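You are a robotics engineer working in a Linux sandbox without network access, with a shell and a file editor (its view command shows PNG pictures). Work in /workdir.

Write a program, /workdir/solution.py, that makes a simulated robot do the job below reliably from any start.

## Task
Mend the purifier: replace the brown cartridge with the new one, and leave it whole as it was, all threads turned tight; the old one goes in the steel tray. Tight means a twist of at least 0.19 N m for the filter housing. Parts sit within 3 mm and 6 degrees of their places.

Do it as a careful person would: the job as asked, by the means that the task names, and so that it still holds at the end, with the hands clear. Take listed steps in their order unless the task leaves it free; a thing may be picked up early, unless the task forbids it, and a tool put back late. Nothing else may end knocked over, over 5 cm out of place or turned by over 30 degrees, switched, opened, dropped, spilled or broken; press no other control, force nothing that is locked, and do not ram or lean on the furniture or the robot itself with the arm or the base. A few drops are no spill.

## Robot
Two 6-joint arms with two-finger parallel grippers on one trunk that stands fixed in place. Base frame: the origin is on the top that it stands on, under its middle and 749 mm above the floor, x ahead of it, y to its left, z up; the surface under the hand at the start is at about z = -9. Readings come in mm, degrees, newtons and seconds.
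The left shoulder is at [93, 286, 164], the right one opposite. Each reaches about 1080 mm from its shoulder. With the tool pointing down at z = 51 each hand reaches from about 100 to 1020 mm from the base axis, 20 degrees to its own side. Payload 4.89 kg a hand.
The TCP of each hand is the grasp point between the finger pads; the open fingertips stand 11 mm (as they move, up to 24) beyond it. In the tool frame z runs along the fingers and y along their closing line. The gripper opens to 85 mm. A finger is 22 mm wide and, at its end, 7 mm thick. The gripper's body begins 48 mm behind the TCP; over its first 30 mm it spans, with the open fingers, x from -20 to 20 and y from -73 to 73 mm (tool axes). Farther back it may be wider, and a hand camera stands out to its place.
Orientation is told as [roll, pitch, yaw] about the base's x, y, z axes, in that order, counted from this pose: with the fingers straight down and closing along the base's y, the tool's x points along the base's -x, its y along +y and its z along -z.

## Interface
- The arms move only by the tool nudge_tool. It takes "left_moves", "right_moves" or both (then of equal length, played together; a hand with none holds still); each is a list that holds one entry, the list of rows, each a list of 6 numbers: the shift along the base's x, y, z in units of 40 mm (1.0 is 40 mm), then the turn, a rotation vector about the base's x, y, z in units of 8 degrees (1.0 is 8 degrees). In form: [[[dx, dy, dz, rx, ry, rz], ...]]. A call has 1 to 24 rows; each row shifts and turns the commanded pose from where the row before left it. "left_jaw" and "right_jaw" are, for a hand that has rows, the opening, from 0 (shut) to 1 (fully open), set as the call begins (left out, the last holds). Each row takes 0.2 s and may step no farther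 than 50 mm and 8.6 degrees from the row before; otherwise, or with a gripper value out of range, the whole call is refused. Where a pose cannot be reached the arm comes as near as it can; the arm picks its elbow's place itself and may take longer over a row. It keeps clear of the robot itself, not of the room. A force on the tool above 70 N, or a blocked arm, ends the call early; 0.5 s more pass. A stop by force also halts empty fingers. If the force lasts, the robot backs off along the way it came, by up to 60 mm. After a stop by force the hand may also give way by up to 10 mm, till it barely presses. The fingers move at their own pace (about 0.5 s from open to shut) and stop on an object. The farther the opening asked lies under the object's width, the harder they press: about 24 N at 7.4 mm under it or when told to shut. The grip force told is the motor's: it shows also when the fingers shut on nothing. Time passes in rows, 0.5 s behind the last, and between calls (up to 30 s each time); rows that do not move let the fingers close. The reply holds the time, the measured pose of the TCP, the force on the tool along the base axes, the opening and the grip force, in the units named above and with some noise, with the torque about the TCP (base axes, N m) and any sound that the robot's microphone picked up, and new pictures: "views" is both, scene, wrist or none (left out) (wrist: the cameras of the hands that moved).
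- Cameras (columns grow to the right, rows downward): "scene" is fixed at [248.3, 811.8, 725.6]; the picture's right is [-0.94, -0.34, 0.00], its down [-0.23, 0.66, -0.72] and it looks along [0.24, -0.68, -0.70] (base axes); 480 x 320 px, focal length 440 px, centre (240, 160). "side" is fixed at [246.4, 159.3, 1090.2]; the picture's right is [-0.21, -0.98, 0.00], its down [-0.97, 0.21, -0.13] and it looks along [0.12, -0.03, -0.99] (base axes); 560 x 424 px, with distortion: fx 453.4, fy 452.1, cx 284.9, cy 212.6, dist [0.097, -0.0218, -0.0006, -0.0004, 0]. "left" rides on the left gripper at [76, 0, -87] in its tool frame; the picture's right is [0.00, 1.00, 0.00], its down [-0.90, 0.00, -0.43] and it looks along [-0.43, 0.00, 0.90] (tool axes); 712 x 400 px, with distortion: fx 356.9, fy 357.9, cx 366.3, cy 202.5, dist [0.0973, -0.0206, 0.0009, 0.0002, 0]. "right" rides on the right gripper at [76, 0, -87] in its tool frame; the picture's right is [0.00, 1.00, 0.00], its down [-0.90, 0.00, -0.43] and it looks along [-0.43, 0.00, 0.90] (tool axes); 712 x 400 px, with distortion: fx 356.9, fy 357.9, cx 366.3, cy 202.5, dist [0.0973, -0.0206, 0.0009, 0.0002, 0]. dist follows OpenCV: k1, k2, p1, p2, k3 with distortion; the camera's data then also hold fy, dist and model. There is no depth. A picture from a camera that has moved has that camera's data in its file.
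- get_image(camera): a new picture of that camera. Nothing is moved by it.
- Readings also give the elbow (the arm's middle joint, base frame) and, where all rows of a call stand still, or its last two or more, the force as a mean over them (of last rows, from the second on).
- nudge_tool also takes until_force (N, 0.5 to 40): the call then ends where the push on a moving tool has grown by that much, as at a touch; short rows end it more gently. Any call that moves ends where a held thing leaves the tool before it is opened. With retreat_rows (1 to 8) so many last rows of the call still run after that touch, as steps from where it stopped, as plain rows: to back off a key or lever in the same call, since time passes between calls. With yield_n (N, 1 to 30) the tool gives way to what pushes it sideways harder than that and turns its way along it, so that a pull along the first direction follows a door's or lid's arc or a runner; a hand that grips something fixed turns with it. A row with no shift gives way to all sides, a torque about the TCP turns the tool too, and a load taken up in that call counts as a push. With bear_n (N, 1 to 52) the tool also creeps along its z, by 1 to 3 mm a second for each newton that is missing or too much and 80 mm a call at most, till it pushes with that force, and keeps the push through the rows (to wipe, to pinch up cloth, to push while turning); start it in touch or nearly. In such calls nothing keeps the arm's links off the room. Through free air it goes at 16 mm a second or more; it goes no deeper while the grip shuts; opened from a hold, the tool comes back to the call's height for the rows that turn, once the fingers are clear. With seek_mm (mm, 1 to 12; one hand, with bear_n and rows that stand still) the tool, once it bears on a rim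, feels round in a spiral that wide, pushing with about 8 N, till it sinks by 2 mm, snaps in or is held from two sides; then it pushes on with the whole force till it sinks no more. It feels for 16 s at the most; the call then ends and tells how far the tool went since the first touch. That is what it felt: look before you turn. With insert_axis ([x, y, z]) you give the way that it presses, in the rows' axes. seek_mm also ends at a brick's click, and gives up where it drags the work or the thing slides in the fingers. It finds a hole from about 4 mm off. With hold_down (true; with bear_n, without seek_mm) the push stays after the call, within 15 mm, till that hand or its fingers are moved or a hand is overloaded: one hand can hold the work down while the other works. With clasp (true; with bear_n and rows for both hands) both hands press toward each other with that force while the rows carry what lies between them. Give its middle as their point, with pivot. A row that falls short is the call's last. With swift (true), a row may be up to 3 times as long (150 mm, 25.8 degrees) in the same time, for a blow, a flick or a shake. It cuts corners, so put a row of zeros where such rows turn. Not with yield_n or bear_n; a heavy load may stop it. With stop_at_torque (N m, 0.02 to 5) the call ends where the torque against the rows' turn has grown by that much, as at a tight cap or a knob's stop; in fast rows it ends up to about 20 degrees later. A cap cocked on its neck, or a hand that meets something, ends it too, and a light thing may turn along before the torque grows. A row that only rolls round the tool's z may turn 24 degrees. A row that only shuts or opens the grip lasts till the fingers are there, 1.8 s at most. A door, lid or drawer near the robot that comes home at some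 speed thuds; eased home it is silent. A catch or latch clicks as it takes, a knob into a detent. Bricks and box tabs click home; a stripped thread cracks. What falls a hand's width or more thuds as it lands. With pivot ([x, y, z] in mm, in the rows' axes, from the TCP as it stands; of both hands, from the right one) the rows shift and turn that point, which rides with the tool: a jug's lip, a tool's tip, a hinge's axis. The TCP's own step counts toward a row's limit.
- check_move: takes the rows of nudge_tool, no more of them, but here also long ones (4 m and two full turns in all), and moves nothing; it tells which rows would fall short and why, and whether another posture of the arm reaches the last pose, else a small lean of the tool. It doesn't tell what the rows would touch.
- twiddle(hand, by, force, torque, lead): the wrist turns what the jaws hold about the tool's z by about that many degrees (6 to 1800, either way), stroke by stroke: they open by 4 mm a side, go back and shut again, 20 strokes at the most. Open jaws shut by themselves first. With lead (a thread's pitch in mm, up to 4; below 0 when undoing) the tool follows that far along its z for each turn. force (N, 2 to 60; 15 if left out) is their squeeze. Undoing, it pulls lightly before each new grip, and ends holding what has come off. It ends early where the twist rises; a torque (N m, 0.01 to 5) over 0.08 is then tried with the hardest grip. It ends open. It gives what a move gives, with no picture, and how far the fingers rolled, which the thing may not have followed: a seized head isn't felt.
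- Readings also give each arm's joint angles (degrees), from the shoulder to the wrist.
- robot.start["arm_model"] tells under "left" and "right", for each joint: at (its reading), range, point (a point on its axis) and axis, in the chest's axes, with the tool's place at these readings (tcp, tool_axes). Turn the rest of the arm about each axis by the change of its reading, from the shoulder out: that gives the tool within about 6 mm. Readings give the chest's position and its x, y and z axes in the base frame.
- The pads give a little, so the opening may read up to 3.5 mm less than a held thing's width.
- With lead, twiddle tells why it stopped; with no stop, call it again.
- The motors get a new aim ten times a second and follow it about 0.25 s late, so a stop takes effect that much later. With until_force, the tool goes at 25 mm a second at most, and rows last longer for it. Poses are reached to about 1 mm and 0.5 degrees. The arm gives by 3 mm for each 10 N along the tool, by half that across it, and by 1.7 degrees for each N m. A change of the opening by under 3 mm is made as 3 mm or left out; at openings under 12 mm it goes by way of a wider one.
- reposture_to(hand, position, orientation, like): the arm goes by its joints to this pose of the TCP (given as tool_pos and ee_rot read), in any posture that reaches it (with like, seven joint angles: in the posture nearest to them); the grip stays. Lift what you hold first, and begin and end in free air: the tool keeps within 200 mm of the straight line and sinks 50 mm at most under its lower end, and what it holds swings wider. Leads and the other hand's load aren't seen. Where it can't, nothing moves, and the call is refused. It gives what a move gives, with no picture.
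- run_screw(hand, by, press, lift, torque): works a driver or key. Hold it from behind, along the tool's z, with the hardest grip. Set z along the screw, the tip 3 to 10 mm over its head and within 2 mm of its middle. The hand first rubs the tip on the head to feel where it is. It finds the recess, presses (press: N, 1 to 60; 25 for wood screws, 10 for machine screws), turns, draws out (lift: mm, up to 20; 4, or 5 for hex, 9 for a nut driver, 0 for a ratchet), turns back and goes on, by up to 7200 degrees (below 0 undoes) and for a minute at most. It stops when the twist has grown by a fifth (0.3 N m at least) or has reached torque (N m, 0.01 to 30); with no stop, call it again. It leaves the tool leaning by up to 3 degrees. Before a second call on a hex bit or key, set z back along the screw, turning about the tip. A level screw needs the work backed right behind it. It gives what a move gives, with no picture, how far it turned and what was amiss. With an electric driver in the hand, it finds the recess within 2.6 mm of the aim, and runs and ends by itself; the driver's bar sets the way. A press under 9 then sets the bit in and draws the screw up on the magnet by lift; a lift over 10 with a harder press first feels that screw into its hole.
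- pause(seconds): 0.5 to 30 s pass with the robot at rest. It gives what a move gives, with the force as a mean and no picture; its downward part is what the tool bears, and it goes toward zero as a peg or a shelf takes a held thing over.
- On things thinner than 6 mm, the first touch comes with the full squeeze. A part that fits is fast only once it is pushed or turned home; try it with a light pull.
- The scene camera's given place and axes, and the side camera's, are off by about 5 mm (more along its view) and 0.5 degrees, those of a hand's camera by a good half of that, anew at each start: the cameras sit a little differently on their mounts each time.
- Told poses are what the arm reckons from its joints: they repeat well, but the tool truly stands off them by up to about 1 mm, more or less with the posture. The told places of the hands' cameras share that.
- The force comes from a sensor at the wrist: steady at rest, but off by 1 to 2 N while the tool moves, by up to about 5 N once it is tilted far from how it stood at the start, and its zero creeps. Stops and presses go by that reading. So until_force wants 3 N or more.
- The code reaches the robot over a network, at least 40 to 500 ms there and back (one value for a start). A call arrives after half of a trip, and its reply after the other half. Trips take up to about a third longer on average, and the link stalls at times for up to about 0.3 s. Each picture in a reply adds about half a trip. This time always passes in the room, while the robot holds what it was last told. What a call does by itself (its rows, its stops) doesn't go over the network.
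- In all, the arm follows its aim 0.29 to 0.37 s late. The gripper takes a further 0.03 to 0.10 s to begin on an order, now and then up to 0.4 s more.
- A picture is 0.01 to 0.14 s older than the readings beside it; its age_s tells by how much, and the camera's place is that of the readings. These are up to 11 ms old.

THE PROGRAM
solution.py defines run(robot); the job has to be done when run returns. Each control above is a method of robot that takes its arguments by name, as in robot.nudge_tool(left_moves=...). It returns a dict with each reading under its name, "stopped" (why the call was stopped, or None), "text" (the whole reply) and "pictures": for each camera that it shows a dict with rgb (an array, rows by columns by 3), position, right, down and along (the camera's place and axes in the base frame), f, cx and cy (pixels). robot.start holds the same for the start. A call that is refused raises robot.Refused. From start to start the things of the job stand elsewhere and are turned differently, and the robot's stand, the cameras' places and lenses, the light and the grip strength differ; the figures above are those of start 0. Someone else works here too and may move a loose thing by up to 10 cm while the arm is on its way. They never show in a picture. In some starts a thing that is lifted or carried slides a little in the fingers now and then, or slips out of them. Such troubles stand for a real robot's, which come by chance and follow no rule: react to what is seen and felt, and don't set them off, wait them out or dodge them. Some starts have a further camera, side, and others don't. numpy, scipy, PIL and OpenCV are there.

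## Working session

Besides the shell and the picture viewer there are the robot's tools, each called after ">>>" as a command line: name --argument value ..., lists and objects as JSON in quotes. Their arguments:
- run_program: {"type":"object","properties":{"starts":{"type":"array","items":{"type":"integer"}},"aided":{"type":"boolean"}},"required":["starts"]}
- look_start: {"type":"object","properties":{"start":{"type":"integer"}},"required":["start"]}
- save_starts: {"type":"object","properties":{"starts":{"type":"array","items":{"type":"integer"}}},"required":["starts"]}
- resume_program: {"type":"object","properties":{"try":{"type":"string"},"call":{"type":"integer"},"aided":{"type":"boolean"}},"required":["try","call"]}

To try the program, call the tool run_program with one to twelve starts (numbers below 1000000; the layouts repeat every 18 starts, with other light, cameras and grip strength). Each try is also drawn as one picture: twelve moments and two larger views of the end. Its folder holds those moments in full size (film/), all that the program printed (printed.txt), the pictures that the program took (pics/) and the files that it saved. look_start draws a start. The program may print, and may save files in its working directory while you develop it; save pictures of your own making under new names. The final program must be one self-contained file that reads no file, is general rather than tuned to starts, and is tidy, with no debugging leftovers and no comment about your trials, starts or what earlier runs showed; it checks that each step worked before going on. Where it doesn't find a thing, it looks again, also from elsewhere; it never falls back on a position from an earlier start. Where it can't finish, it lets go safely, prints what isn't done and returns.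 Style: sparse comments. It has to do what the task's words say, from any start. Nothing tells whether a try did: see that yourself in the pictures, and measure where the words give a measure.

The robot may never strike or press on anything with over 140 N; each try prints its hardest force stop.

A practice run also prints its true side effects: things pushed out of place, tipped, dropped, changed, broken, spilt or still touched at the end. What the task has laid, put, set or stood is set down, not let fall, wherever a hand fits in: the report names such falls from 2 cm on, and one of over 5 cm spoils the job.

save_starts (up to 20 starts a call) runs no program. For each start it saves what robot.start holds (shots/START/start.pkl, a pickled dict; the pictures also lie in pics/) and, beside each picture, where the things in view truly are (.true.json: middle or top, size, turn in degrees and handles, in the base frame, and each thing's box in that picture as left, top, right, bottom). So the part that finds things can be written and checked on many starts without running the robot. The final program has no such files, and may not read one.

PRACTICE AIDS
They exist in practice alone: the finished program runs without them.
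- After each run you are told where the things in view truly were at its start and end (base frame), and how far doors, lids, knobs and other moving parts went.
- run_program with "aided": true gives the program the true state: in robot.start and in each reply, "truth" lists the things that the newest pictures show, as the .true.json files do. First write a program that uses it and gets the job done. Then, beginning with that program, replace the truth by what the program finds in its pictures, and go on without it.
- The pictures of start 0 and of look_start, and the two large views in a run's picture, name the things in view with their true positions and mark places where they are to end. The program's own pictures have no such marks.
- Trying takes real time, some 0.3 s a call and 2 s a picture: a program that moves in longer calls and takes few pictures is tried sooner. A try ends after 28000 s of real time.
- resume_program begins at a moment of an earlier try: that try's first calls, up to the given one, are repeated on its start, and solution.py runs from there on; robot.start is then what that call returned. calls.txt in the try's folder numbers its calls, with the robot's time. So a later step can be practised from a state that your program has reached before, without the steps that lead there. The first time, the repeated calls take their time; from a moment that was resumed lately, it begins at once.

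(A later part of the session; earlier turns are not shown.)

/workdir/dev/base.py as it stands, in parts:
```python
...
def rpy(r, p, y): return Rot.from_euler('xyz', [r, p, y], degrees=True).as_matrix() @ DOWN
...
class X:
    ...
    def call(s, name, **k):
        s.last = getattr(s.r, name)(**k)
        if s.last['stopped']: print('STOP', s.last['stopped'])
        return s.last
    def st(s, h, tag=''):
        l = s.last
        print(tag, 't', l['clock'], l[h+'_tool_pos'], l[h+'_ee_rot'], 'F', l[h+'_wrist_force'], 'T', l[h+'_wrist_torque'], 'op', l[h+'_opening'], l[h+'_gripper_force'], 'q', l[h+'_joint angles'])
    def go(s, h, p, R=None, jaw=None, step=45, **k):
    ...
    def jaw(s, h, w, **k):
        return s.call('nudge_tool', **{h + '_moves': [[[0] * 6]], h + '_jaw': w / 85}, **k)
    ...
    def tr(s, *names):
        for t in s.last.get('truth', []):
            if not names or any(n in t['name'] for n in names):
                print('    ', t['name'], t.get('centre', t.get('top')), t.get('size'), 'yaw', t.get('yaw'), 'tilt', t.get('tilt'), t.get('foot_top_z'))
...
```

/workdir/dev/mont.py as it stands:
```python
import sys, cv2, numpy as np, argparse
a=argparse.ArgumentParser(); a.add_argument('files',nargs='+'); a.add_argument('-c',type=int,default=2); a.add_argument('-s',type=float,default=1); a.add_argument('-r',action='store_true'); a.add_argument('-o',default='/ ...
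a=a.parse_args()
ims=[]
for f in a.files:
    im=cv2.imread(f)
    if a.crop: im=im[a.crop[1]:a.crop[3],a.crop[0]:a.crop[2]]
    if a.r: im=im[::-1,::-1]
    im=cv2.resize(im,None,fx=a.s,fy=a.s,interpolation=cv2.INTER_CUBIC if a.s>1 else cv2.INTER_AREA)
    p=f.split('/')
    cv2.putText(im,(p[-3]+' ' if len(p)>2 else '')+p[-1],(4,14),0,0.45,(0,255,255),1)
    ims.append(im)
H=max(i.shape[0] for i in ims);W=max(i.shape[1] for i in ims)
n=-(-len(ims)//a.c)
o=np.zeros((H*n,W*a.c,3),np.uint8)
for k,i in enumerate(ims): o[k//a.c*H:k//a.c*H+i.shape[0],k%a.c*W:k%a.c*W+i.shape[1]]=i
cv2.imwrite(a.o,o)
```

>>> resume_program --try "005_start0" --call 68 --aided true

```text
start 0: the program ran to its end; ended at 214 s after 40 calls; force stops 0; side effects: none; picture: runs/006_start0/film.png
truly, at the start (base frame, mm): purifier base middle [337.0, 112.0, 84.0], turned -135.0 degrees; new cartridge middle [382.0, 400.0, 44.0], turned 5.0 degrees; carbon block middle [322.0, 98.0, 76.0], turned -135.0 degrees; guard cage middle [390.0, 165.0, 80.0], turned -135.0 degrees; guard cage middle [322.0, 98.0, 80.0], turned -135.0 degrees; locking bar middle [356.0, 131.0, 155.0], turned -135.0 degrees; filter housing middle [390.0, 165.0, 89.0], turned -135.0 degrees; filter housing middle [322.0, 98.0, 89.0], turned -135.0 degrees; brown cartridge middle [390.0, 165.0, 76.0], turned -135.0 degrees; scrap top [281.0, -192.0, -5.0], turned -83.0 degrees; purifier leaflet middle [586.0, 60.0, 124.0], turned -103.0 degrees; peg stand middle [398.0, 379.0, 4.0], turned -130.0 degrees
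truly, at the end (base frame, mm): purifier base middle [336.0, 112.0, 84.0], turned -135.0 degrees; new cartridge middle [382.0, 400.0, 44.0], turned 5.0 degrees; carbon block middle [322.0, 98.0, 76.0], turned -135.0 degrees; guard cage middle [379.0, 530.0, 36.0], turned -135.0 degrees; bore stopper middle [379.0, 530.0, 78.0], turned -135.0 degrees; guard cage middle [322.0, 98.0, 80.0], turned -135.0 degrees; locking bar middle [519.0, 400.0, 13.0], turned 179.0 degrees; filter housing middle [481.0, 520.0, 57.0], turned 98.0 degrees; filter housing middle [322.0, 98.0, 89.0], turned -135.0 degrees; brown cartridge middle [379.0, 530.0, 32.0], turned -135.0 degrees; scrap top [281.0, -192.0, -5.0], turned -83.0 degrees; peg stand middle [398.0, 379.0, 4.0], turned -130.0 degrees; purifier leaflet middle [586.0, 60.0, 124.0], turned -103.0 degrees; small red t-shirt middle [265.0, 807.0, 30.0], its own corners (two of the hem, then the upper outer ends) [[219.0, 810.0, -2.0], [258.0, 796.0, -4.0], [297.0, 728.0, -4.0], [264.0, 911.0, -4.0]], the middle of its top edge [320.0, 811.0, 2.0], 20% lying open
.3]
     guard cage [379.0, 530.0, 36.0] [46.0, 46.0, 81.0] yaw -135.0 tilt 0 [-4.0, 77.0]
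     bore stopper [379.0, 530.0, 78.0] [30.0, 30.0, 24.0] yaw -135.0 tilt 0 [66.0, 90.0]
     guard cage [322.0, 98.0, 80.0] [46.0, 46.0, 81.0] yaw -135.0 tilt 0 [39.0, 120.0]
 t 176.7 [389.9, 165.3, 181.0] [0.0, 0.1, -45.0] F [-0.8, 0.3, 0.0] T [-0.05, -0.11, 0.02] op 60.5 0.0 q [18.9, -8.4, 0.0, 122.7, 114.2, 90.1, -26.0]
 t 178.3 [389.8, 165.2, 111.6] [-0.3, -0.3, -45.0] F [-0.9, 0.3, 0.1] T [-0.03, -0.11, 0.02] op 60.5 0.1 q [18.7, -2.7, 0.0, 129.5, 127.0, 89.7, -26.3]
grip brown t 179.7 [389.7, 165.3, 111.8] [-0.3, -0.3, -45.0] F [-0.9, 0.5, -0.3] T [-0.07, -0.11, 0.03] op 0.0 17.1 q [18.7, -2.7, 0.0, 129.6, 126.9, 89.7, -26.3]
     brown cartridge [379.0, 530.0, 32.0] [38.0, 38.0, 83.0] yaw -135.0 tilt 0 [-9.0, 74.0]
 t 181.0 [389.8, 165.1, 113.9] [-0.3, -0.3, -45.0] F [-0.4, 0.3, -0.3] T [-0.03, -0.04, 0.0] op 0.0 17.4 q [18.7, -2.9, 0.0, 129.4, 126.6, 89.7, -26.3]
 t 182.3 [389.9, 165.3, 115.8] [-0.3, -0.3, -45.0] F [-0.7, 0.2, -0.3] T [-0.05, -0.08, 0.0] op 0.0 17.3 q [18.7, -3.2, 0.0, 129.2, 126.2, 89.7, -26.3]
 t 183.7 [389.7, 165.4, 117.7] [-0.3, -0.3, -45.0] F [-1.1, 0.8, -0.3] T [-0.11, -0.14, -0.01] op 0.0 17.1 q [18.7, -3.4, 0.0, 129.1, 125.8, 89.7, -26.3]
 t 186.8 [389.2, 165.6, 290.6] [0.0, 0.0, -45.0] F [-1.1, 0.2, -0.6] T [-0.05, -0.15, 0.01] op 0.0 16.4 q [19.0, -13.0, 0.0, 109.6, 96.7, 90.0, -26.0]
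 t 191.3 [281.5, -192.0, 289.5] [0.2, 0.2, -45.0] F [-0.7, 0.4, -0.4] T [-0.06, -0.08, 0.02] op 0.0 17.0 q [58.3, 20.2, 0.0, 74.3, 94.3, 90.2, 13.3]
 t 193.1 [281.5, -191.9, 84.5] [0.1, 0.0, -45.0] F [-0.9, 0.3, 0.2] T [-0.03, -0.11, 0.02] op 0.0 16.9 q [58.3, 28.9, 0.0, 93.3, 122.2, 90.1, 13.3]
brown down t 196.4 [281.2, -191.6, 60.7] [0.1, 0.0, -45.0] F [-0.4, 0.1, -0.3] T [-0.03, -0.03, 0.05] op 0.0 16.9 q [58.3, 30.7, 0.0, 94.7, 125.4, 90.1, 13.3]
 t 203.4 [390.2, 165.3, 180.5] [0.1, -0.1, -45.0] F [-0.8, 0.0, 0.0] T [0.0, -0.11, 0.02] op 85.2 0.0 q [18.9, -8.4, 0.0, 122.8, 114.5, 90.0, -26.0]
 t 206.5 [389.3, 165.3, 109.8] [-0.1, 0.2, -135.1] F [-0.5, -0.1, 0.4] T [0.01, -0.08, 0.04] op 85.2 0.1 q [19.1, -2.5, 0.0, 129.6, 127.1, 90.2, -116.0]
 t 210.0 [396.7, 208.6, 100.8] [0.1, -35.1, -100.1] F [-1.6, 0.4, -1.0] T [-0.15, -0.15, 0.18] op 85.2 0.0 q [-9.7, -5.8, 0.0, 138.3, 119.2, 57.2, -113.7]
 t 213.7 [382.5, 399.4, 150.3] [-0.1, 0.0, -45.1] F [-0.6, -0.6, -0.3] T [0.09, -0.09, 0.02] op 85.2 0.0 q [-20.9, -22.3, 0.0, 137.2, 114.8, 90.0, -66.0]
```

```bash
cd /workdir; d=$(ls -d runs/* | tail -1); cat $d/printed.txt | sed 's/ q \[.*//' | cut -c1-150; tail -1 $d/calls.txt; python3 dev/mont.py $(ls $d/pics/*_left.png | tail -n 16) -c 3 -s 0.8 -r
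```

```text
 t 145.8 [479.7, 519.6, 111.5] [0.1, -0.1, -44.9] F [-0.9, -0.1, -0.5] T [0.02, -0.12, 0.02] op 55.7 24.1
STOP stopped in row 7 (left hand): the force on the tool changed by as much as was asked; the commanded pose now lies on the row's line, as far along 
housing down t 147.8 [480.7, 520.1, 102.0] [0.1, 0.0, -44.9] F [-0.9, -0.2, 0.3] T [0.01, -0.11, 0.02] op 55.7 23.6
     filter housing [481.0, 520.0, 57.0] [56.0, 56.0, 133.0] yaw 98.0 tilt 0 [-9.0, 124.0]
     filter housing [322.0, 98.0, 89.0] [56.0, 56.0, 133.0] yaw -135.0 tilt 0 [23.0, 156.0]
 t 154.4 [389.9, 165.0, 180.0] [-0.3, -0.2, -45.4] F [-0.7, 0.1, 0.5] T [-0.03, -0.07, 0.03] op 66.0 0.0
 t 156.0 [390.0, 165.1, 118.5] [-0.3, -0.2, -44.9] F [-0.6, 0.2, -0.2] T [-0.02, -0.07, 0.02] op 66.0 0.0
grip cage t 157.8 [390.1, 165.0, 118.8] [-0.1, 0.0, -44.9] F [-1.1, 0.5, 3.1] T [-0.03, -0.07, 0.01] op 46.3 23.7
     guard cage [389.0, 166.0, 80.0] [46.0, 46.0, 81.0] yaw -135.0 tilt 0 [39.0, 120.0]
     bore stopper [389.0, 166.0, 121.0] [30.0, 30.0, 24.0] yaw -135.0 tilt 0 [109.0, 133.0]
     guard cage [322.0, 98.0, 80.0] [46.0, 46.0, 81.0] yaw -135.0 tilt 0 [39.0, 120.0]
     bore stopper [322.0, 98.0, 121.0] [30.0, 30.0, 24.0] yaw -135.0 tilt 0 [109.0, 133.0]
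 t 159.2 [389.8, 165.1, 119.6] [-0.2, 0.0, -44.9] F [-0.3, 0.4, -0.5] T [-0.05, -0.05, 0.0] op 46.3 23.6
 t 160.5 [390.0, 164.8, 121.7] [-0.2, 0.0, -44.9] F [-0.4, 0.3, -0.4] T [-0.04, -0.05, 0.01] op 46.3 23.7
 t 161.8 [389.7, 165.1, 123.8] [-0.2, 0.0, -44.9] F [-0.4, 0.4, -0.6] T [-0.06, -0.06, 0.0] op 46.3 23.6
 t 164.9 [389.3, 165.0, 240.9] [-0.2, 0.0, -44.9] F [-0.4, -0.2, -0.8] T [0.03, -0.03, 0.0] op 46.3 23.3
     guard cage [389.0, 166.0, 202.0] [46.0, 46.0, 81.0] yaw -135.0 tilt 0 [161.0, 243.0]
     bore stopper [389.0, 166.0, 243.0] [30.0, 30.0, 24.0] yaw -135.0 tilt 0 [231.0, 256.0]
     guard cage [322.0, 98.0, 80.0] [46.0, 46.0, 81.0] yaw -135.0 tilt 0 [39.0, 120.0]
     brown cartridge [389.0, 166.0, 198.0] [38.0, 38.0, 83.0] yaw -135.0 tilt 0 [156.0, 240.0]
 t 169.1 [379.9, 529.9, 79.6] [0.1, 0.0, -45.0] F [-0.3, 0.3, -1.0] T [-0.05, 0.0, 0.01] op 46.3 23.9
STOP stopped in row 5 (left hand): the force on the tool changed by as much as was asked; the commanded pose now lies on the row's line, as far along 
cage down t 170.6 [380.0, 530.1, 75.2] [-0.1, 0.0, -45.0] F [-0.2, 0.3, 0.6] T [0.01, -0.08, 0.03] op 46.3 24.1
     guard cage [379.0, 530.0, 36.0] [46.0, 46.0, 81.0] yaw -135.0 tilt 0 [-4.0, 77.0]
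     bore stopper [379.0, 530.0, 78.0] [30.0, 30.0, 24.0] yaw -135.0 tilt 0 [66.0, 90.0]
     guard cage [322.0, 98.0, 80.0] [46.0, 46.0, 81.0] yaw -135.0 tilt 0 [39.0, 120.0]
 t 176.7 [389.9, 165.3, 181.0] [0.0, 0.1, -45.0] F [-0.8, 0.3, 0.0] T [-0.05, -0.11, 0.02] op 60.5 0.0
 t 178.3 [389.8, 165.2, 111.6] [-0.3, -0.3, -45.0] F [-0.9, 0.3, 0.1] T [-0.03, -0.11, 0.02] op 60.5 0.1
grip brown t 179.7 [389.7, 165.3, 111.8] [-0.3, -0.3, -45.0] F [-0.9, 0.5, -0.3] T [-0.07, -0.11, 0.03] op 0.0 17.1
     brown cartridge [379.0, 530.0, 32.0] [38.0, 38.0, 83.0] yaw -135.0 tilt 0 [-9.0, 74.0]
 t 181.0 [389.8, 165.1, 113.9] [-0.3, -0.3, -45.0] F [-0.4, 0.3, -0.3] T [-0.03, -0.04, 0.0] op 0.0 17.4
 t 182.3 [389.9, 165.3, 115.8] [-0.3, -0.3, -45.0] F [-0.7, 0.2, -0.3] T [-0.05, -0.08, 0.0] op 0.0 17.3
 t 183.7 [389.7, 165.4, 117.7] [-0.3, -0.3, -45.0] F [-1.1, 0.8, -0.3] T [-0.11, -0.14, -0.01] op 0.0 17.1
 t 186.8 [389.2, 165.6, 290.6] [0.0, 0.0, -45.0] F [-1.1, 0.2, -0.6] T [-0.05, -0.15, 0.01] op 0.0 16.4
 t 191.3 [281.5, -192.0, 289.5] [0.2, 0.2, -45.0] F [-0.7, 0.4, -0.4] T [-0.06, -0.08, 0.02] op 0.0 17.0
 t 193.1 [281.5, -191.9, 84.5] [0.1, 0.0, -45.0] F [-0.9, 0.3, 0.2] T [-0.03, -0.11, 0.02] op 0.0 16.9
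brown down t 196.4 [281.2, -191.6, 60.7] [0.1, 0.0, -45.0] F [-0.4, 0.1, -0.3] T [-0.03, -0.03, 0.05] op 0.0 16.9
 t 203.4 [390.2, 165.3, 180.5] [0.1, -0.1, -45.0] F [-0.8, 0.0, 0.0] T [0.0, -0.11, 0.02] op 85.2 0.0
 t 206.5 [389.3, 165.3, 109.8] [-0.1, 0.2, -135.1] F [-0.5, -0.1, 0.4] T [0.01, -0.08, 0.04] op 85.2 0.1
 t 210.0 [396.7, 208.6, 100.8] [0.1, -35.1, -100.1] F [-1.6, 0.4, -1.0] T [-0.15, -0.15, 0.18] op 85.2 0.0
 t 213.7 [382.5, 399.4, 150.3] [-0.1, 0.0, -45.1] F [-0.6, -0.6, -0.3] T [0.09, -0.09, 0.02] op 85.2 0.0
108 213.7 s nudge_tool
```

View /tmp/m.png

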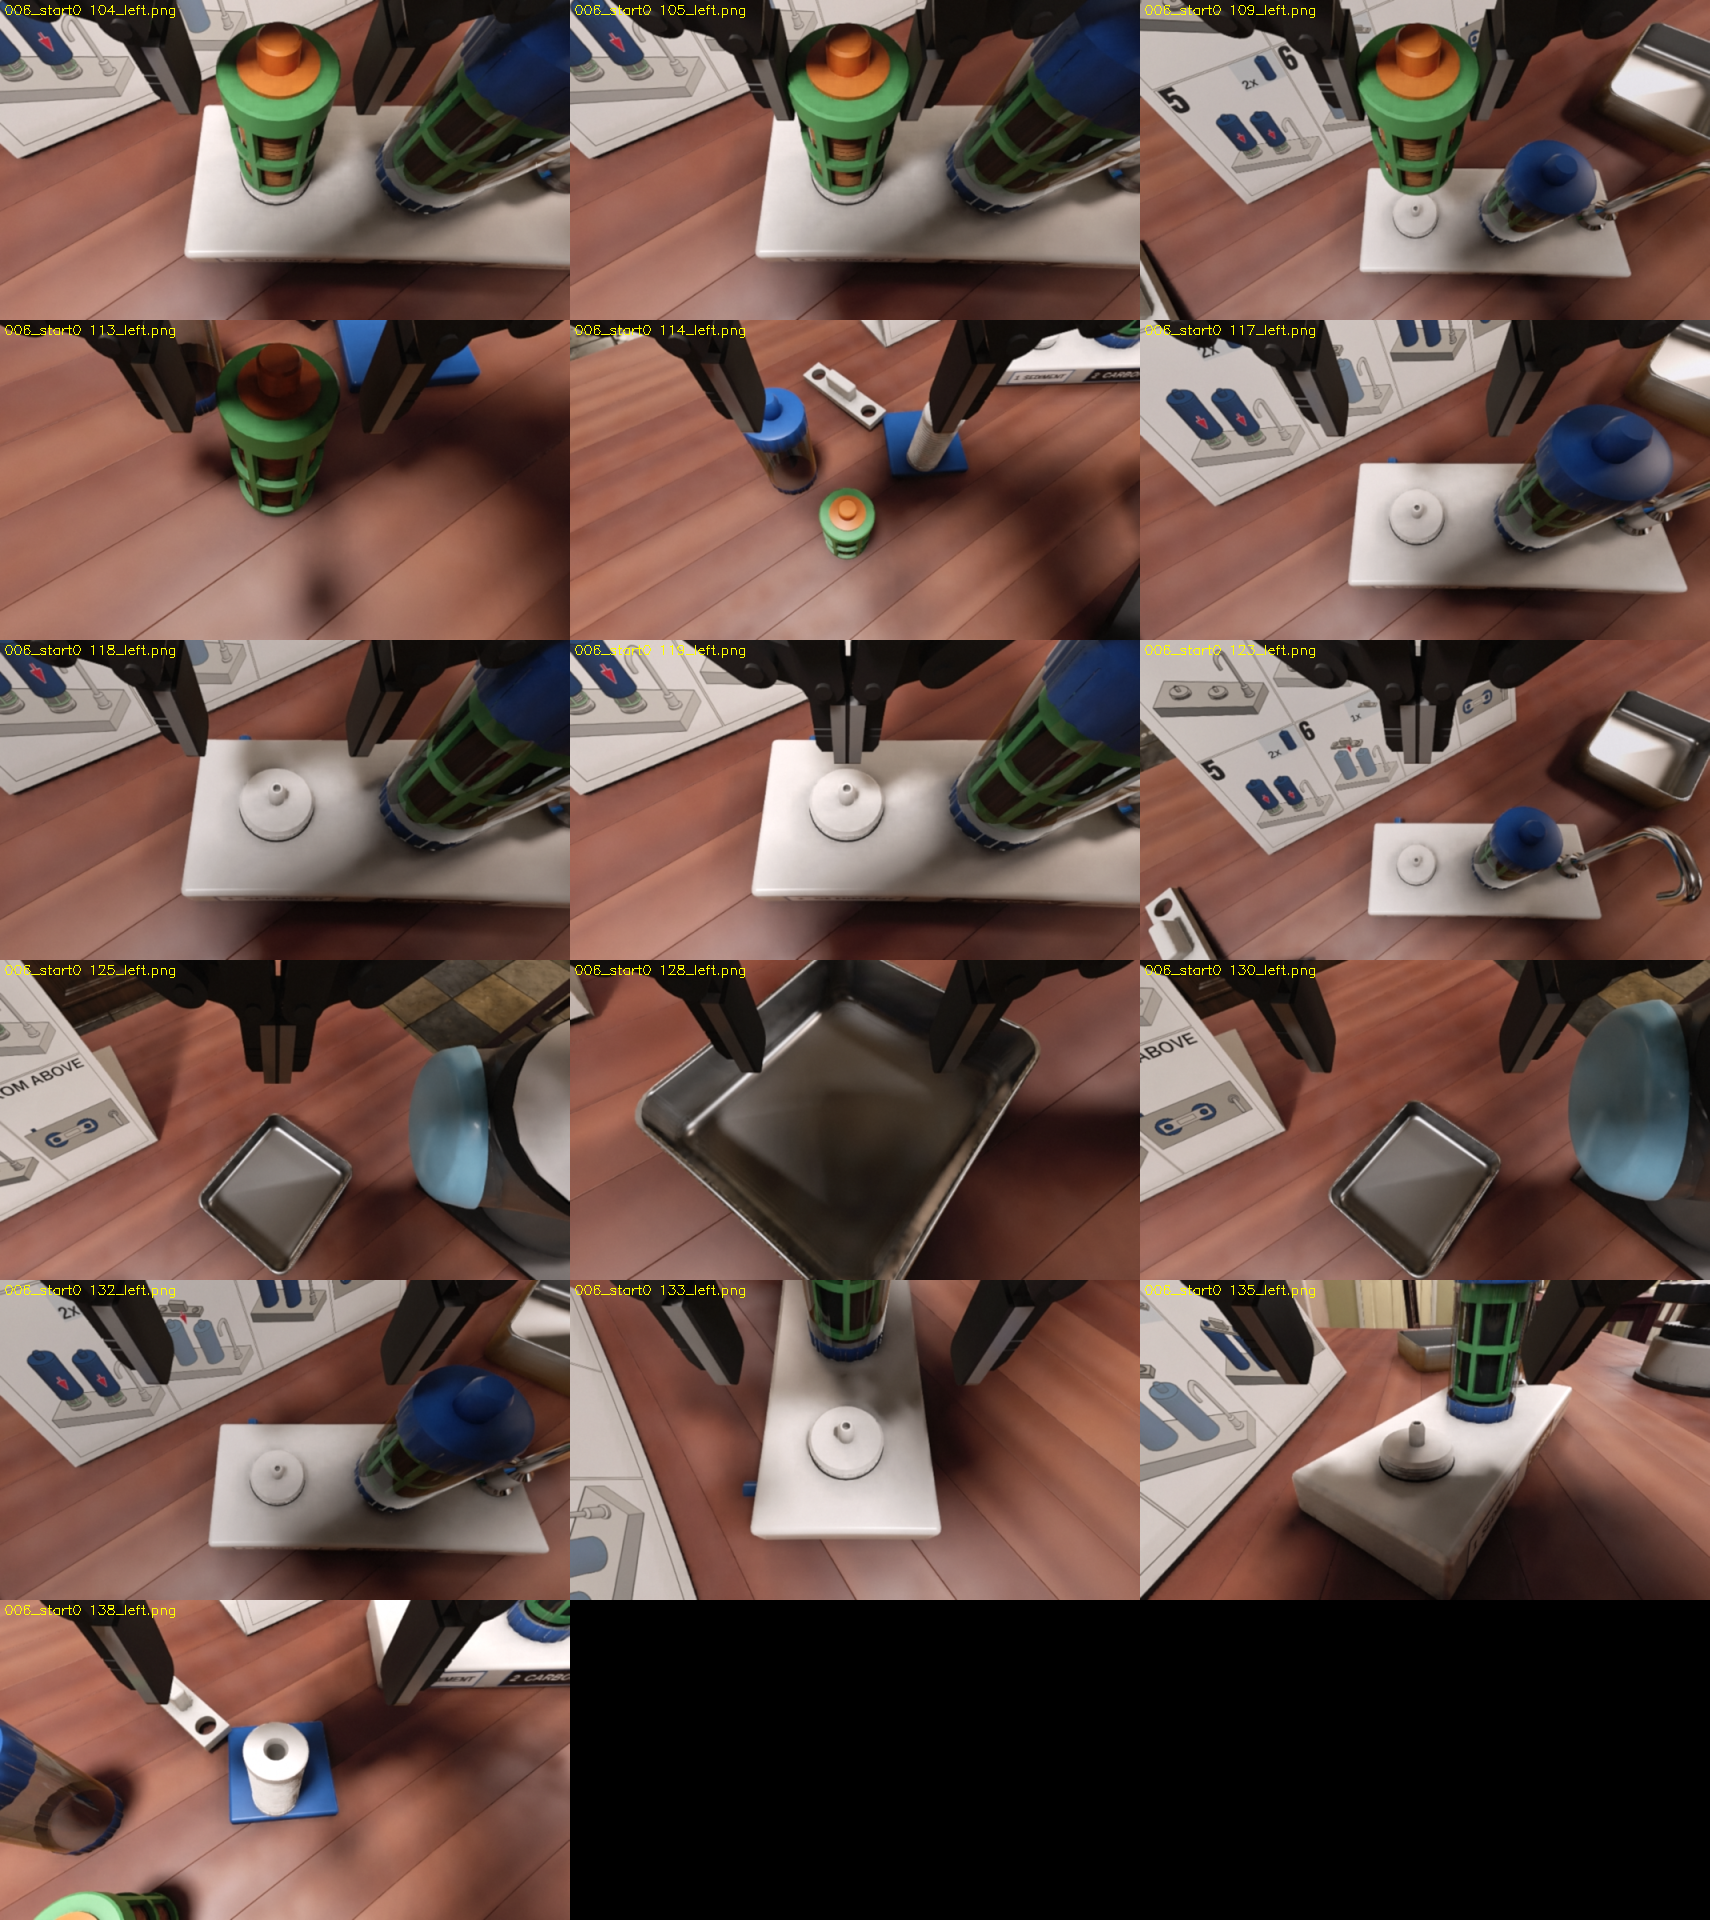

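```bash
cd /workdir && grep -n "154.4\|156.0" runs/006_start0/calls.txt; cat dev/base.py > solution.py; cat >> solution.py <<'E'
def run(robot):
    x = X(robot)
    h='left'
    R=rpy(0,0,-45)
    x.go(h,[389.4,165.2,160],R,jaw=30,step=20); x.st(h)
    x.go(h,[389.4,165.2,149],R,step=10,views='wrist'); x.st(h)
    x.jaw(h,0,views='wrist'); x.st(h,'grip stopper'); x.tr('stopper')
    for i in range(6):
        x.call('nudge_tool', left_moves=[[[0,0,1.5/40,0,0,0]]+[[0]*6]*2]); x.st(h)
    x.go(h,[389.4,165.2,175],R,step=5,views='both'); x.st(h); x.tr('cage','stopper','brown')
E
```

```text
76:76 154.4 s nudge_tool
77:77 156.0 s nudge_tool
```

>>> resume_program --try "006_start0" --call 76 --aided true

```text
start 0: the program ran to its end; ended at 167 s after 10 calls; force stops 0; side effects: wf bung0 is still touched; picture: runs/007_start0/film.png
truly, at the start (base frame, mm): purifier base middle [337.0, 112.0, 84.0], turned -135.0 degrees; new cartridge middle [382.0, 400.0, 44.0], turned 5.0 degrees; carbon block middle [322.0, 98.0, 76.0], turned -135.0 degrees; guard cage middle [390.0, 165.0, 80.0], turned -135.0 degrees; guard cage middle [322.0, 98.0, 80.0], turned -135.0 degrees; locking bar middle [356.0, 131.0, 155.0], turned -135.0 degrees; filter housing middle [390.0, 165.0, 89.0], turned -135.0 degrees; filter housing middle [322.0, 98.0, 89.0], turned -135.0 degrees; brown cartridge middle [390.0, 165.0, 76.0], turned -135.0 degrees; scrap top [281.0, -192.0, -5.0], turned -83.0 degrees; purifier leaflet middle [586.0, 60.0, 124.0], turned -103.0 degrees; peg stand middle [398.0, 379.0, 4.0], turned -130.0 degrees
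truly, at the end (base frame, mm): purifier base middle [336.0, 112.0, 84.0], turned -135.0 degrees; new cartridge middle [382.0, 400.0, 44.0], turned 5.0 degrees; carbon block middle [322.0, 98.0, 76.0], turned -135.0 degrees; guard cage middle [388.0, 165.0, 105.0], turned -135.0 degrees; bore stopper middle [389.0, 165.0, 147.0], turned -135.0 degrees; guard cage middle [322.0, 98.0, 80.0], turned -135.0 degrees; locking bar middle [519.0, 400.0, 13.0], turned 179.0 degrees; filter housing middle [481.0, 520.0, 57.0], turned 98.0 degrees; filter housing middle [322.0, 98.0, 89.0], turned -135.0 degrees; brown cartridge middle [389.0, 165.0, 101.0], turned -135.0 degrees; scrap top [281.0, -192.0, -5.0], turned -83.0 degrees; purifier leaflet middle [586.0, 60.0, 124.0], turned -103.0 degrees; peg stand middle [398.0, 379.0, 4.0], turned -130.0 degrees; steel tray middle [281.0, -192.0, 11.0], turned -83.0 degrees
 t 155.6 [389.5, 165.1, 159.7] [-0.3, -0.2, -44.9] F [-0.8, 0.0, -0.2] T [-0.02, -0.09, 0.03] op 30.0 0.0 q [18.7, -7.1, 0.0, 125.1, 118.1, 89.6, -26.2]
 t 156.7 [389.5, 165.0, 149.4] [0.3, 0.0, -44.9] F [-0.5, 0.4, 0.6] T [-0.07, -0.06, 0.01] op 30.0 0.1 q [19.2, -6.1, 0.0, 126.0, 120.0, 90.3, -25.8]
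grip stopper t 157.9 [389.4, 165.0, 149.5] [0.3, 0.0, -44.9] F [-0.7, 0.6, 0.7] T [-0.08, -0.11, 0.03] op 14.9 24.1 q [19.2, -6.1, 0.0, 126.0, 120.0, 90.3, -25.7]
     bore stopper [389.0, 165.0, 121.0] [30.0, 30.0, 24.0] yaw -135.0 tilt 0 [109.0, 134.0]
 t 159.3 [389.1, 164.8, 150.5] [0.3, 0.0, -44.9] F [-0.6, 0.6, -0.4] T [-0.1, -0.08, 0.02] op 14.9 24.4 q [19.2, -6.3, 0.0, 125.9, 119.8, 90.3, -25.7]
 t 160.6 [389.2, 165.0, 152.0] [0.3, 0.0, -44.9] F [-0.5, 0.0, -0.9] T [0.0, -0.05, 0.0] op 14.9 24.1 q [19.2, -6.4, 0.0, 125.8, 119.5, 90.3, -25.7]
 t 161.9 [389.4, 165.1, 153.8] [0.3, 0.0, -44.9] F [-0.5, 0.0, -0.9] T [-0.01, -0.07, 0.0] op 14.9 23.6 q [19.2, -6.5, 0.0, 125.6, 119.2, 90.3, -25.7]
 t 163.2 [389.0, 164.9, 154.9] [0.3, 0.0, -44.9] F [-0.7, 0.2, -0.8] T [-0.02, -0.1, -0.01] op 14.9 24.0 q [19.2, -6.6, 0.0, 125.5, 119.0, 90.3, -25.7]
 t 164.5 [388.9, 165.2, 156.6] [0.3, 0.0, -44.9] F [-0.7, -0.1, -0.8] T [0.0, -0.1, -0.01] op 14.9 23.8 q [19.2, -6.8, 0.0, 125.4, 118.7, 90.3, -25.7]
 t 165.9 [389.2, 165.0, 158.4] [0.3, 0.0, -44.9] F [-0.3, 0.0, -1.0] T [0.0, -0.05, 0.0] op 14.9 23.5 q [19.2, -6.9, 0.0, 125.2, 118.4, 90.3, -25.7]
 t 167.4 [389.1, 165.0, 175.1] [-0.1, 0.2, -44.9] F [-0.6, 0.3, -1.4] T [-0.05, -0.08, 0.0] op 14.9 23.3 q [19.0, -8.0, 0.0, 123.3, 115.0, 90.0, -25.9]
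     guard cage [388.0, 165.0, 105.0] [46.0, 46.0, 81.0] yaw -135.0 tilt 0 [65.0, 146.0]
     bore stopper [389.0, 165.0, 147.0] [30.0, 30.0, 24.0] yaw -135.0 tilt 0 [135.0, 159.0]
     guard cage [322.0, 98.0, 80.0] [46.0, 46.0, 81.0] yaw -135.0 tilt 0 [39.0, 120.0]
     brown cartridge [389.0, 165.0, 101.0] [38.0, 38.0, 83.0] yaw -135.0 tilt 0 [60.0, 143.0]
```

```bash
cd /workdir; d=$(ls -d runs/* | tail -1); cat $d/printed.txt | sed 's/ q \[.*//' | cut -c1-150; tail -1 $d/calls.txt; python3 dev/mont.py $(ls $d/pics/*_left.png | tail -n 3) -c 2 -r
```

```text
 t 155.6 [389.5, 165.1, 159.7] [-0.3, -0.2, -44.9] F [-0.8, 0.0, -0.2] T [-0.02, -0.09, 0.03] op 30.0 0.0
 t 156.7 [389.5, 165.0, 149.4] [0.3, 0.0, -44.9] F [-0.5, 0.4, 0.6] T [-0.07, -0.06, 0.01] op 30.0 0.1
grip stopper t 157.9 [389.4, 165.0, 149.5] [0.3, 0.0, -44.9] F [-0.7, 0.6, 0.7] T [-0.08, -0.11, 0.03] op 14.9 24.1
     bore stopper [389.0, 165.0, 121.0] [30.0, 30.0, 24.0] yaw -135.0 tilt 0 [109.0, 134.0]
 t 159.3 [389.1, 164.8, 150.5] [0.3, 0.0, -44.9] F [-0.6, 0.6, -0.4] T [-0.1, -0.08, 0.02] op 14.9 24.4
 t 160.6 [389.2, 165.0, 152.0] [0.3, 0.0, -44.9] F [-0.5, 0.0, -0.9] T [0.0, -0.05, 0.0] op 14.9 24.1
 t 161.9 [389.4, 165.1, 153.8] [0.3, 0.0, -44.9] F [-0.5, 0.0, -0.9] T [-0.01, -0.07, 0.0] op 14.9 23.6
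 t 163.2 [389.0, 164.9, 154.9] [0.3, 0.0, -44.9] F [-0.7, 0.2, -0.8] T [-0.02, -0.1, -0.01] op 14.9 24.0
 t 164.5 [388.9, 165.2, 156.6] [0.3, 0.0, -44.9] F [-0.7, -0.1, -0.8] T [0.0, -0.1, -0.01] op 14.9 23.8
 t 165.9 [389.2, 165.0, 158.4] [0.3, 0.0, -44.9] F [-0.3, 0.0, -1.0] T [0.0, -0.05, 0.0] op 14.9 23.5
 t 167.4 [389.1, 165.0, 175.1] [-0.1, 0.2, -44.9] F [-0.6, 0.3, -1.4] T [-0.05, -0.08, 0.0] op 14.9 23.3
     guard cage [388.0, 165.0, 105.0] [46.0, 46.0, 81.0] yaw -135.0 tilt 0 [65.0, 146.0]
     bore stopper [389.0, 165.0, 147.0] [30.0, 30.0, 24.0] yaw -135.0 tilt 0 [135.0, 159.0]
     guard cage [322.0, 98.0, 80.0] [46.0, 46.0, 81.0] yaw -135.0 tilt 0 [39.0, 120.0]
     brown cartridge [389.0, 165.0, 101.0] [38.0, 38.0, 83.0] yaw -135.0 tilt 0 [60.0, 143.0]
86 167.4 s nudge_tool
```

View /tmp/m.png

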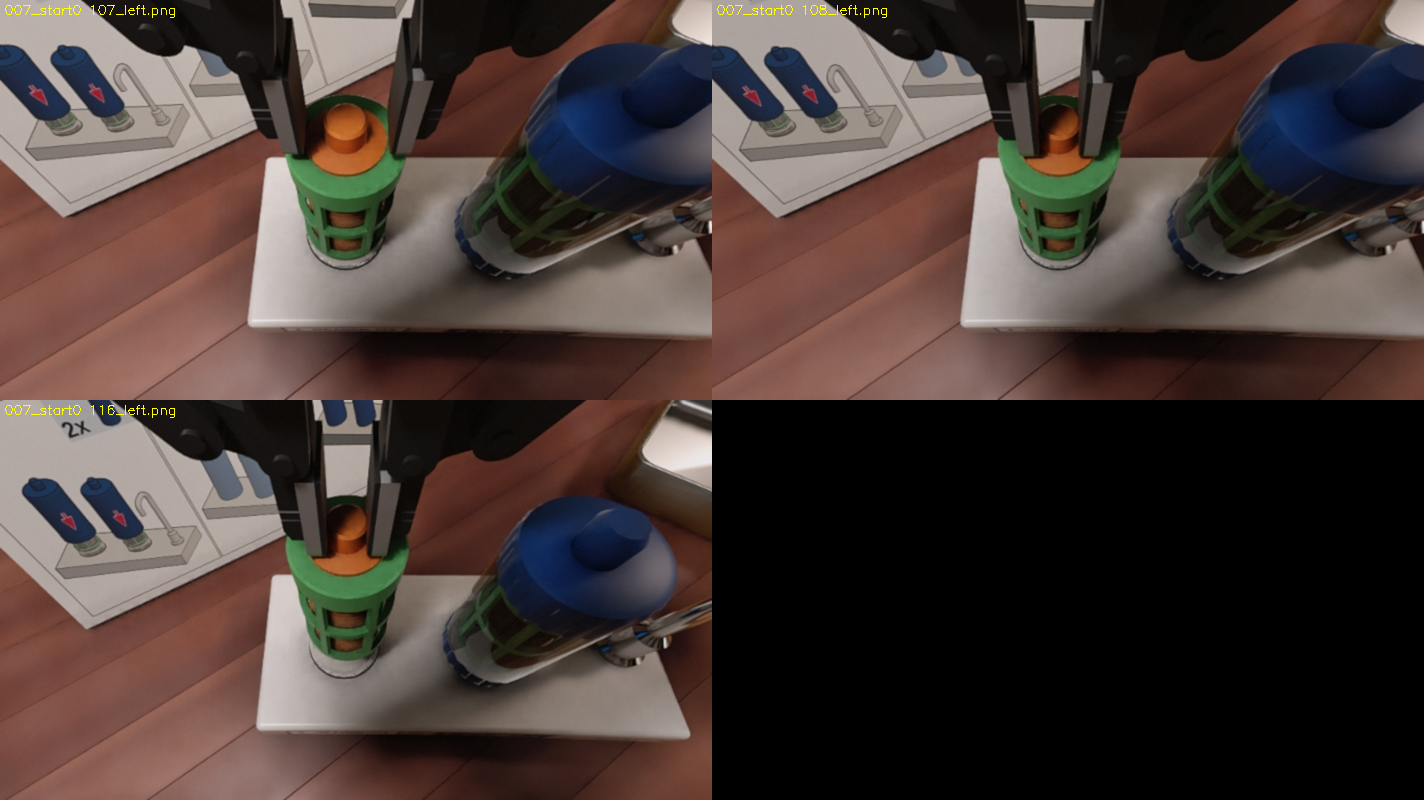

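```bash
cd /workdir && python3 - <<'E'
s=open('dev/base.py').read()
s=s.replace(", 'q', l[h+'_joint angles'])",")")
s=s.replace("print('STOP', s.last['stopped'])","print('STOP', s.last['stopped'][:110])")
open('dev/base.py','w').write(s)
E
cat dev/base.py > solution.py; cat >> solution.py <<'E'
def run(robot):
    x = X(robot)
    sys.stdout=open('log.txt','w',buffering=1)
    h='left'; r='right'
    R=rpy(0,-55,-110)
    c=np.array([389.4,165.2,0])
    g=c+[0,0,92]-R[:,2]*4
    x.go(h,g-R[:,2]*90+[0,0,90],R,jaw=70); x.st(h)
    x.go(h,g-R[:,2]*70,R,views='wrist'); x.st(h)
    x.go(h,g,R,step=15); x.st(h)
    x.jaw(h,0,views='wrist'); x.st(h,'hold')
    Rr=rpy(0,0,70)
    x.go(r,c+[-40,-120,300],Rr,jaw=32); x.st(r)
    x.go(r,c+[0,0,200],Rr,views='wrist'); x.st(r)
    print(robot.check_move(right_moves=[[[0,0,-52/40,0,0,0]]])['text'])
    x.go(r,c+[0,0,148.5],Rr,step=10,views='both'); x.st(r)
    robot.get_image(camera='side')
    x.jaw(r,0,views='wrist'); x.st(r,'grip'); x.st(h)
    for i in range(12):
        x.call('nudge_tool', right_moves=[[[0,0,1.25/40,0,0,0]]+[[0]*6]*2]); x.st(r)
    x.call('get_image',camera='left'); x.tr('stopper','cage','brown','base')
    print(x.last.keys())
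    for i in range(14):
        x.call('nudge_tool', right_moves=[[[0,0,-1.25/40,0,0,0]]+[[0]*6]*2]); x.st(r)
    x.call('get_image',camera='left'); x.tr('stopper','cage','brown','base')
E
```

```text
(no output)
```

>>> resume_program --try "006_start0" --call 76 --aided true

```text
start 0: the program ran to its end; ended at 205 s after 38 calls; force stops 0; side effects: wf cage0 is still touched; wf bung0 is still touched; picture: runs/008_start0/film.png
truly, at the start (base frame, mm): purifier base middle [337.0, 112.0, 84.0], turned -135.0 degrees; new cartridge middle [382.0, 400.0, 44.0], turned 5.0 degrees; carbon block middle [322.0, 98.0, 76.0], turned -135.0 degrees; guard cage middle [390.0, 165.0, 80.0], turned -135.0 degrees; guard cage middle [322.0, 98.0, 80.0], turned -135.0 degrees; locking bar middle [356.0, 131.0, 155.0], turned -135.0 degrees; filter housing middle [390.0, 165.0, 89.0], turned -135.0 degrees; filter housing middle [322.0, 98.0, 89.0], turned -135.0 degrees; brown cartridge middle [390.0, 165.0, 76.0], turned -135.0 degrees; scrap top [281.0, -192.0, -5.0], turned -83.0 degrees; purifier leaflet middle [586.0, 60.0, 124.0], turned -103.0 degrees; peg stand middle [398.0, 379.0, 4.0], turned -130.0 degrees
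truly, at the end (base frame, mm): purifier base middle [336.0, 112.0, 84.0], turned -135.0 degrees; new cartridge middle [382.0, 400.0, 44.0], turned 5.0 degrees; carbon block middle [322.0, 98.0, 76.0], turned -135.0 degrees; guard cage middle [390.0, 165.0, 80.0], turned -135.0 degrees; bore stopper middle [390.0, 166.0, 125.0], turned -135.0 degrees; guard cage middle [322.0, 98.0, 80.0], turned -135.0 degrees; locking bar middle [519.0, 400.0, 13.0], turned 179.0 degrees; filter housing middle [481.0, 520.0, 57.0], turned 98.0 degrees; filter housing middle [322.0, 98.0, 89.0], turned -135.0 degrees; brown cartridge middle [390.0, 166.0, 76.0], turned -134.0 degrees; scrap top [281.0, -192.0, -5.0], turned -83.0 degrees; purifier leaflet middle [586.0, 60.0, 124.0], turned -103.0 degrees; peg stand middle [398.0, 379.0, 4.0], turned -130.0 degrees; steel tray middle [281.0, -192.0, 11.0], turned -83.0 degrees
```

```bash
cd /workdir; d=$(ls -d runs/* | tail -1); cat $d/log.txt | cut -c1-250; tail -1 $d/calls.txt; python3 dev/mont.py $(ls $d/pics/1*.png | tail -n 9) -c 3 -s 0.8
```

```text
 t 157.4 [415.6, 237.5, 236.8] [0.1, -55.2, -110.0] F [-2.1, 0.1, -0.7] T [-0.14, -0.13, 0.26] op 70.1 0.0
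 t 158.7 [409.6, 222.6, 134.4] [-0.7, -54.9, -109.5] F [-2.3, 0.8, -0.5] T [-0.17, -0.15, 0.32] op 70.1 0.1
 t 160.5 [390.9, 167.7, 93.9] [0.3, -54.9, -110.5] F [-1.8, 0.5, -0.3] T [-0.11, -0.11, 0.24] op 70.1 0.0
hold t 162.2 [391.0, 167.9, 94.1] [0.3, -54.9, -110.4] F [-1.9, 0.1, -0.3] T [-0.11, -0.11, 0.25] op 46.1 24.3
 t 165.2 [349.7, 44.9, 299.9] [0.2, 0.1, 70.0] F [0.2, 0.0, -0.1] T [0.0, 0.03, 0.01] op 31.7 0.1
 t 166.7 [388.8, 165.3, 199.6] [0.0, 0.0, 69.9] F [0.2, -0.2, 0.0] T [0.04, 0.0, 0.02] op 31.7 0.1
every row is in reach
 t 168.8 [389.9, 165.2, 149.4] [-0.1, -0.2, 69.9] F [-0.1, -0.2, 0.0] T [0.02, -0.02, 0.01] op 31.7 0.1
grip t 170.3 [389.8, 165.4, 149.5] [0.0, -0.2, 69.9] F [0.1, -0.1, 1.0] T [0.01, 0.01, 0.02] op 14.9 23.8
 t 170.3 [391.0, 167.9, 94.1] [0.3, -54.9, -110.4] F [-1.6, 0.1, -0.5] T [-0.14, -0.07, 0.21] op 46.1 24.3
 t 171.6 [389.8, 165.4, 149.8] [-0.1, -0.2, 69.9] F [0.5, -0.3, -1.9] T [0.06, 0.05, 0.01] op 14.9 23.6
 t 172.9 [389.8, 165.4, 150.2] [-0.1, -0.2, 69.9] F [0.3, 0.0, -4.2] T [0.04, -0.01, 0.02] op 14.9 23.8
 t 174.3 [389.8, 165.5, 152.1] [-0.1, -0.2, 69.9] F [0.0, -0.2, -2.3] T [0.02, -0.02, 0.0] op 14.9 24.3
 t 175.6 [390.1, 165.4, 152.9] [-0.1, -0.2, 69.9] F [0.2, 0.0, -4.6] T [0.01, -0.03, 0.0] op 14.9 23.5
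 t 176.9 [390.1, 165.4, 153.1] [-0.1, -0.2, 69.9] F [0.6, 0.0, -5.8] T [0.01, 0.01, 0.0] op 14.9 24.0
 t 178.2 [390.0, 165.3, 153.7] [-0.1, -0.2, 69.9] F [0.5, 0.3, -8.4] T [-0.01, -0.03, 0.0] op 14.9 24.3
 t 179.6 [390.0, 165.5, 155.0] [-0.1, -0.2, 69.9] F [0.2, -0.6, -9.0] T [0.03, -0.02, 0.0] op 14.9 23.8
 t 180.9 [390.0, 165.3, 156.1] [-0.1, -0.2, 69.9] F [0.1, -0.6, -9.0] T [0.01, -0.02, 0.0] op 14.9 24.0
 t 182.2 [390.0, 165.2, 157.4] [-0.1, -0.2, 69.9] F [0.2, -1.1, -9.0] T [0.1, 0.0, 0.0] op 14.9 23.2
 t 183.5 [390.0, 165.4, 161.4] [-0.1, -0.2, 69.9] F [0.1, -0.4, -0.5] T [0.05, 0.0, 0.0] op 14.9 24.0
 t 184.8 [390.1, 165.3, 162.3] [-0.1, -0.2, 69.9] F [-0.1, -0.7, -0.3] T [0.09, -0.02, 0.0] op 14.9 23.5
 t 186.2 [390.1, 165.2, 163.4] [-0.1, -0.2, 69.9] F [0.2, -0.3, -0.3] T [0.04, 0.03, -0.01] op 14.9 23.7
     purifier base [336.0, 112.0, 84.0] [260.0, 110.0, 186.0] yaw -135.0 tilt 0 [-9.0, 177.0]
     guard cage [390.0, 165.0, 80.0] [46.0, 46.0, 81.0] yaw -135.0 tilt 0 [39.0, 121.0]
     bore stopper [390.0, 165.0, 135.0] [30.0, 30.0, 24.0] yaw -135.0 tilt 0 [123.0, 147.0]
     guard cage [322.0, 98.0, 80.0] [46.0, 46.0, 81.0] yaw -135.0 tilt 0 [39.0, 120.0]
     brown cartridge [390.0, 165.0, 76.0] [38.0, 38.0, 83.0] yaw -134.0 tilt 0 [34.0, 117.0]
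dict_keys(['stopped', 'text', 'taken', 'truth', 'pictures'])
 t 187.6 [390.1, 165.3, 162.0] [-0.1, -0.2, 69.9] F [0.3, -0.4, 0.1] T [0.05, 0.03, 0.0] op 14.9 23.8
 t 188.9 [389.8, 165.4, 160.9] [-0.1, -0.2, 69.9] F [0.3, -0.5, -0.1] T [0.06, 0.04, 0.01] op 14.9 23.7
 t 190.2 [389.8, 165.4, 160.0] [-0.1, -0.2, 69.9] F [0.1, -0.6, 0.1] T [0.08, 0.0, 0.01] op 14.9 23.6
 t 191.5 [389.8, 165.2, 158.8] [-0.1, -0.2, 69.9] F [0.1, 0.0, 0.5] T [-0.01, 0.01, 0.01] op 14.9 23.9
 t 192.9 [389.8, 165.3, 157.9] [-0.1, -0.2, 69.9] F [-0.3, -0.7, 0.1] T [0.09, -0.05, 0.01] op 14.9 24.1
 t 194.2 [389.8, 165.3, 156.1] [-0.1, -0.2, 69.9] F [0.3, -0.4, 0.4] T [0.06, 0.04, 0.01] op 14.9 24.1
 t 195.5 [389.8, 165.3, 155.6] [-0.1, -0.2, 69.9] F [0.2, -0.2, 1.6] T [0.05, 0.02, 0.01] op 14.9 24.4
 t 196.8 [389.8, 165.3, 155.6] [-0.1, -0.2, 69.9] F [0.0, -0.6, 3.2] T [0.04, 0.01, 0.02] op 14.9 23.7
 t 198.1 [390.2, 165.6, 154.0] [-0.1, -0.2, 69.9] F [0.0, -0.7, 3.3] T [0.05, 0.03, 0.0] op 14.9 23.9
 t 199.5 [390.2, 165.6, 154.0] [-0.1, -0.2, 69.9] F [-0.3, -1.4, 4.8] T [0.05, 0.05, 0.01] op 14.9 24.3
 t 200.8 [390.3, 165.7, 154.0] [-0.1, -0.2, 69.9] F [-0.9, -2.0, 6.9] T [0.06, 0.03, 0.01] op 14.9 23.8
 t 202.1 [390.3, 165.7, 154.0] [-0.1, -0.2, 69.9] F [-1.4, -3.1, 11.4] T [0.07, 0.09, 0.02] op 14.9 23.9
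 t 203.4 [390.2, 165.7, 153.3] [-0.1, -0.2, 69.9] F [-1.4, -3.2, 11.8] T [0.03, 0.09, 0.02] op 14.9 23.8
 t 204.7 [390.3, 165.7, 152.5] [-0.1, -0.2, 69.9] F [-1.7, -3.0, 12.2] T [-0.02, 0.07, 0.02] op 14.9 23.8
     purifier base [336.0, 112.0, 84.0] [260.0, 110.0, 186.0] yaw -135.0 tilt 0 [-9.0, 177.0]
     guard cage [390.0, 165.0, 80.0] [46.0, 46.0, 81.0] yaw -135.0 tilt 0 [39.0, 120.0]
     bore stopper [390.0, 166.0, 125.0] [30.0, 30.0, 24.0] yaw -135.0 tilt 0 [113.0, 137.0]
     guard cage [322.0, 98.0, 80.0] [46.0, 46.0, 81.0] yaw -135.0 tilt 0 [39.0, 120.0]
     brown cartridge [390.0, 166.0, 76.0] [38.0, 38.0, 83.0] yaw -134.0 tilt 0 [34.0, 117.0]
114 204.8 s get_image
```

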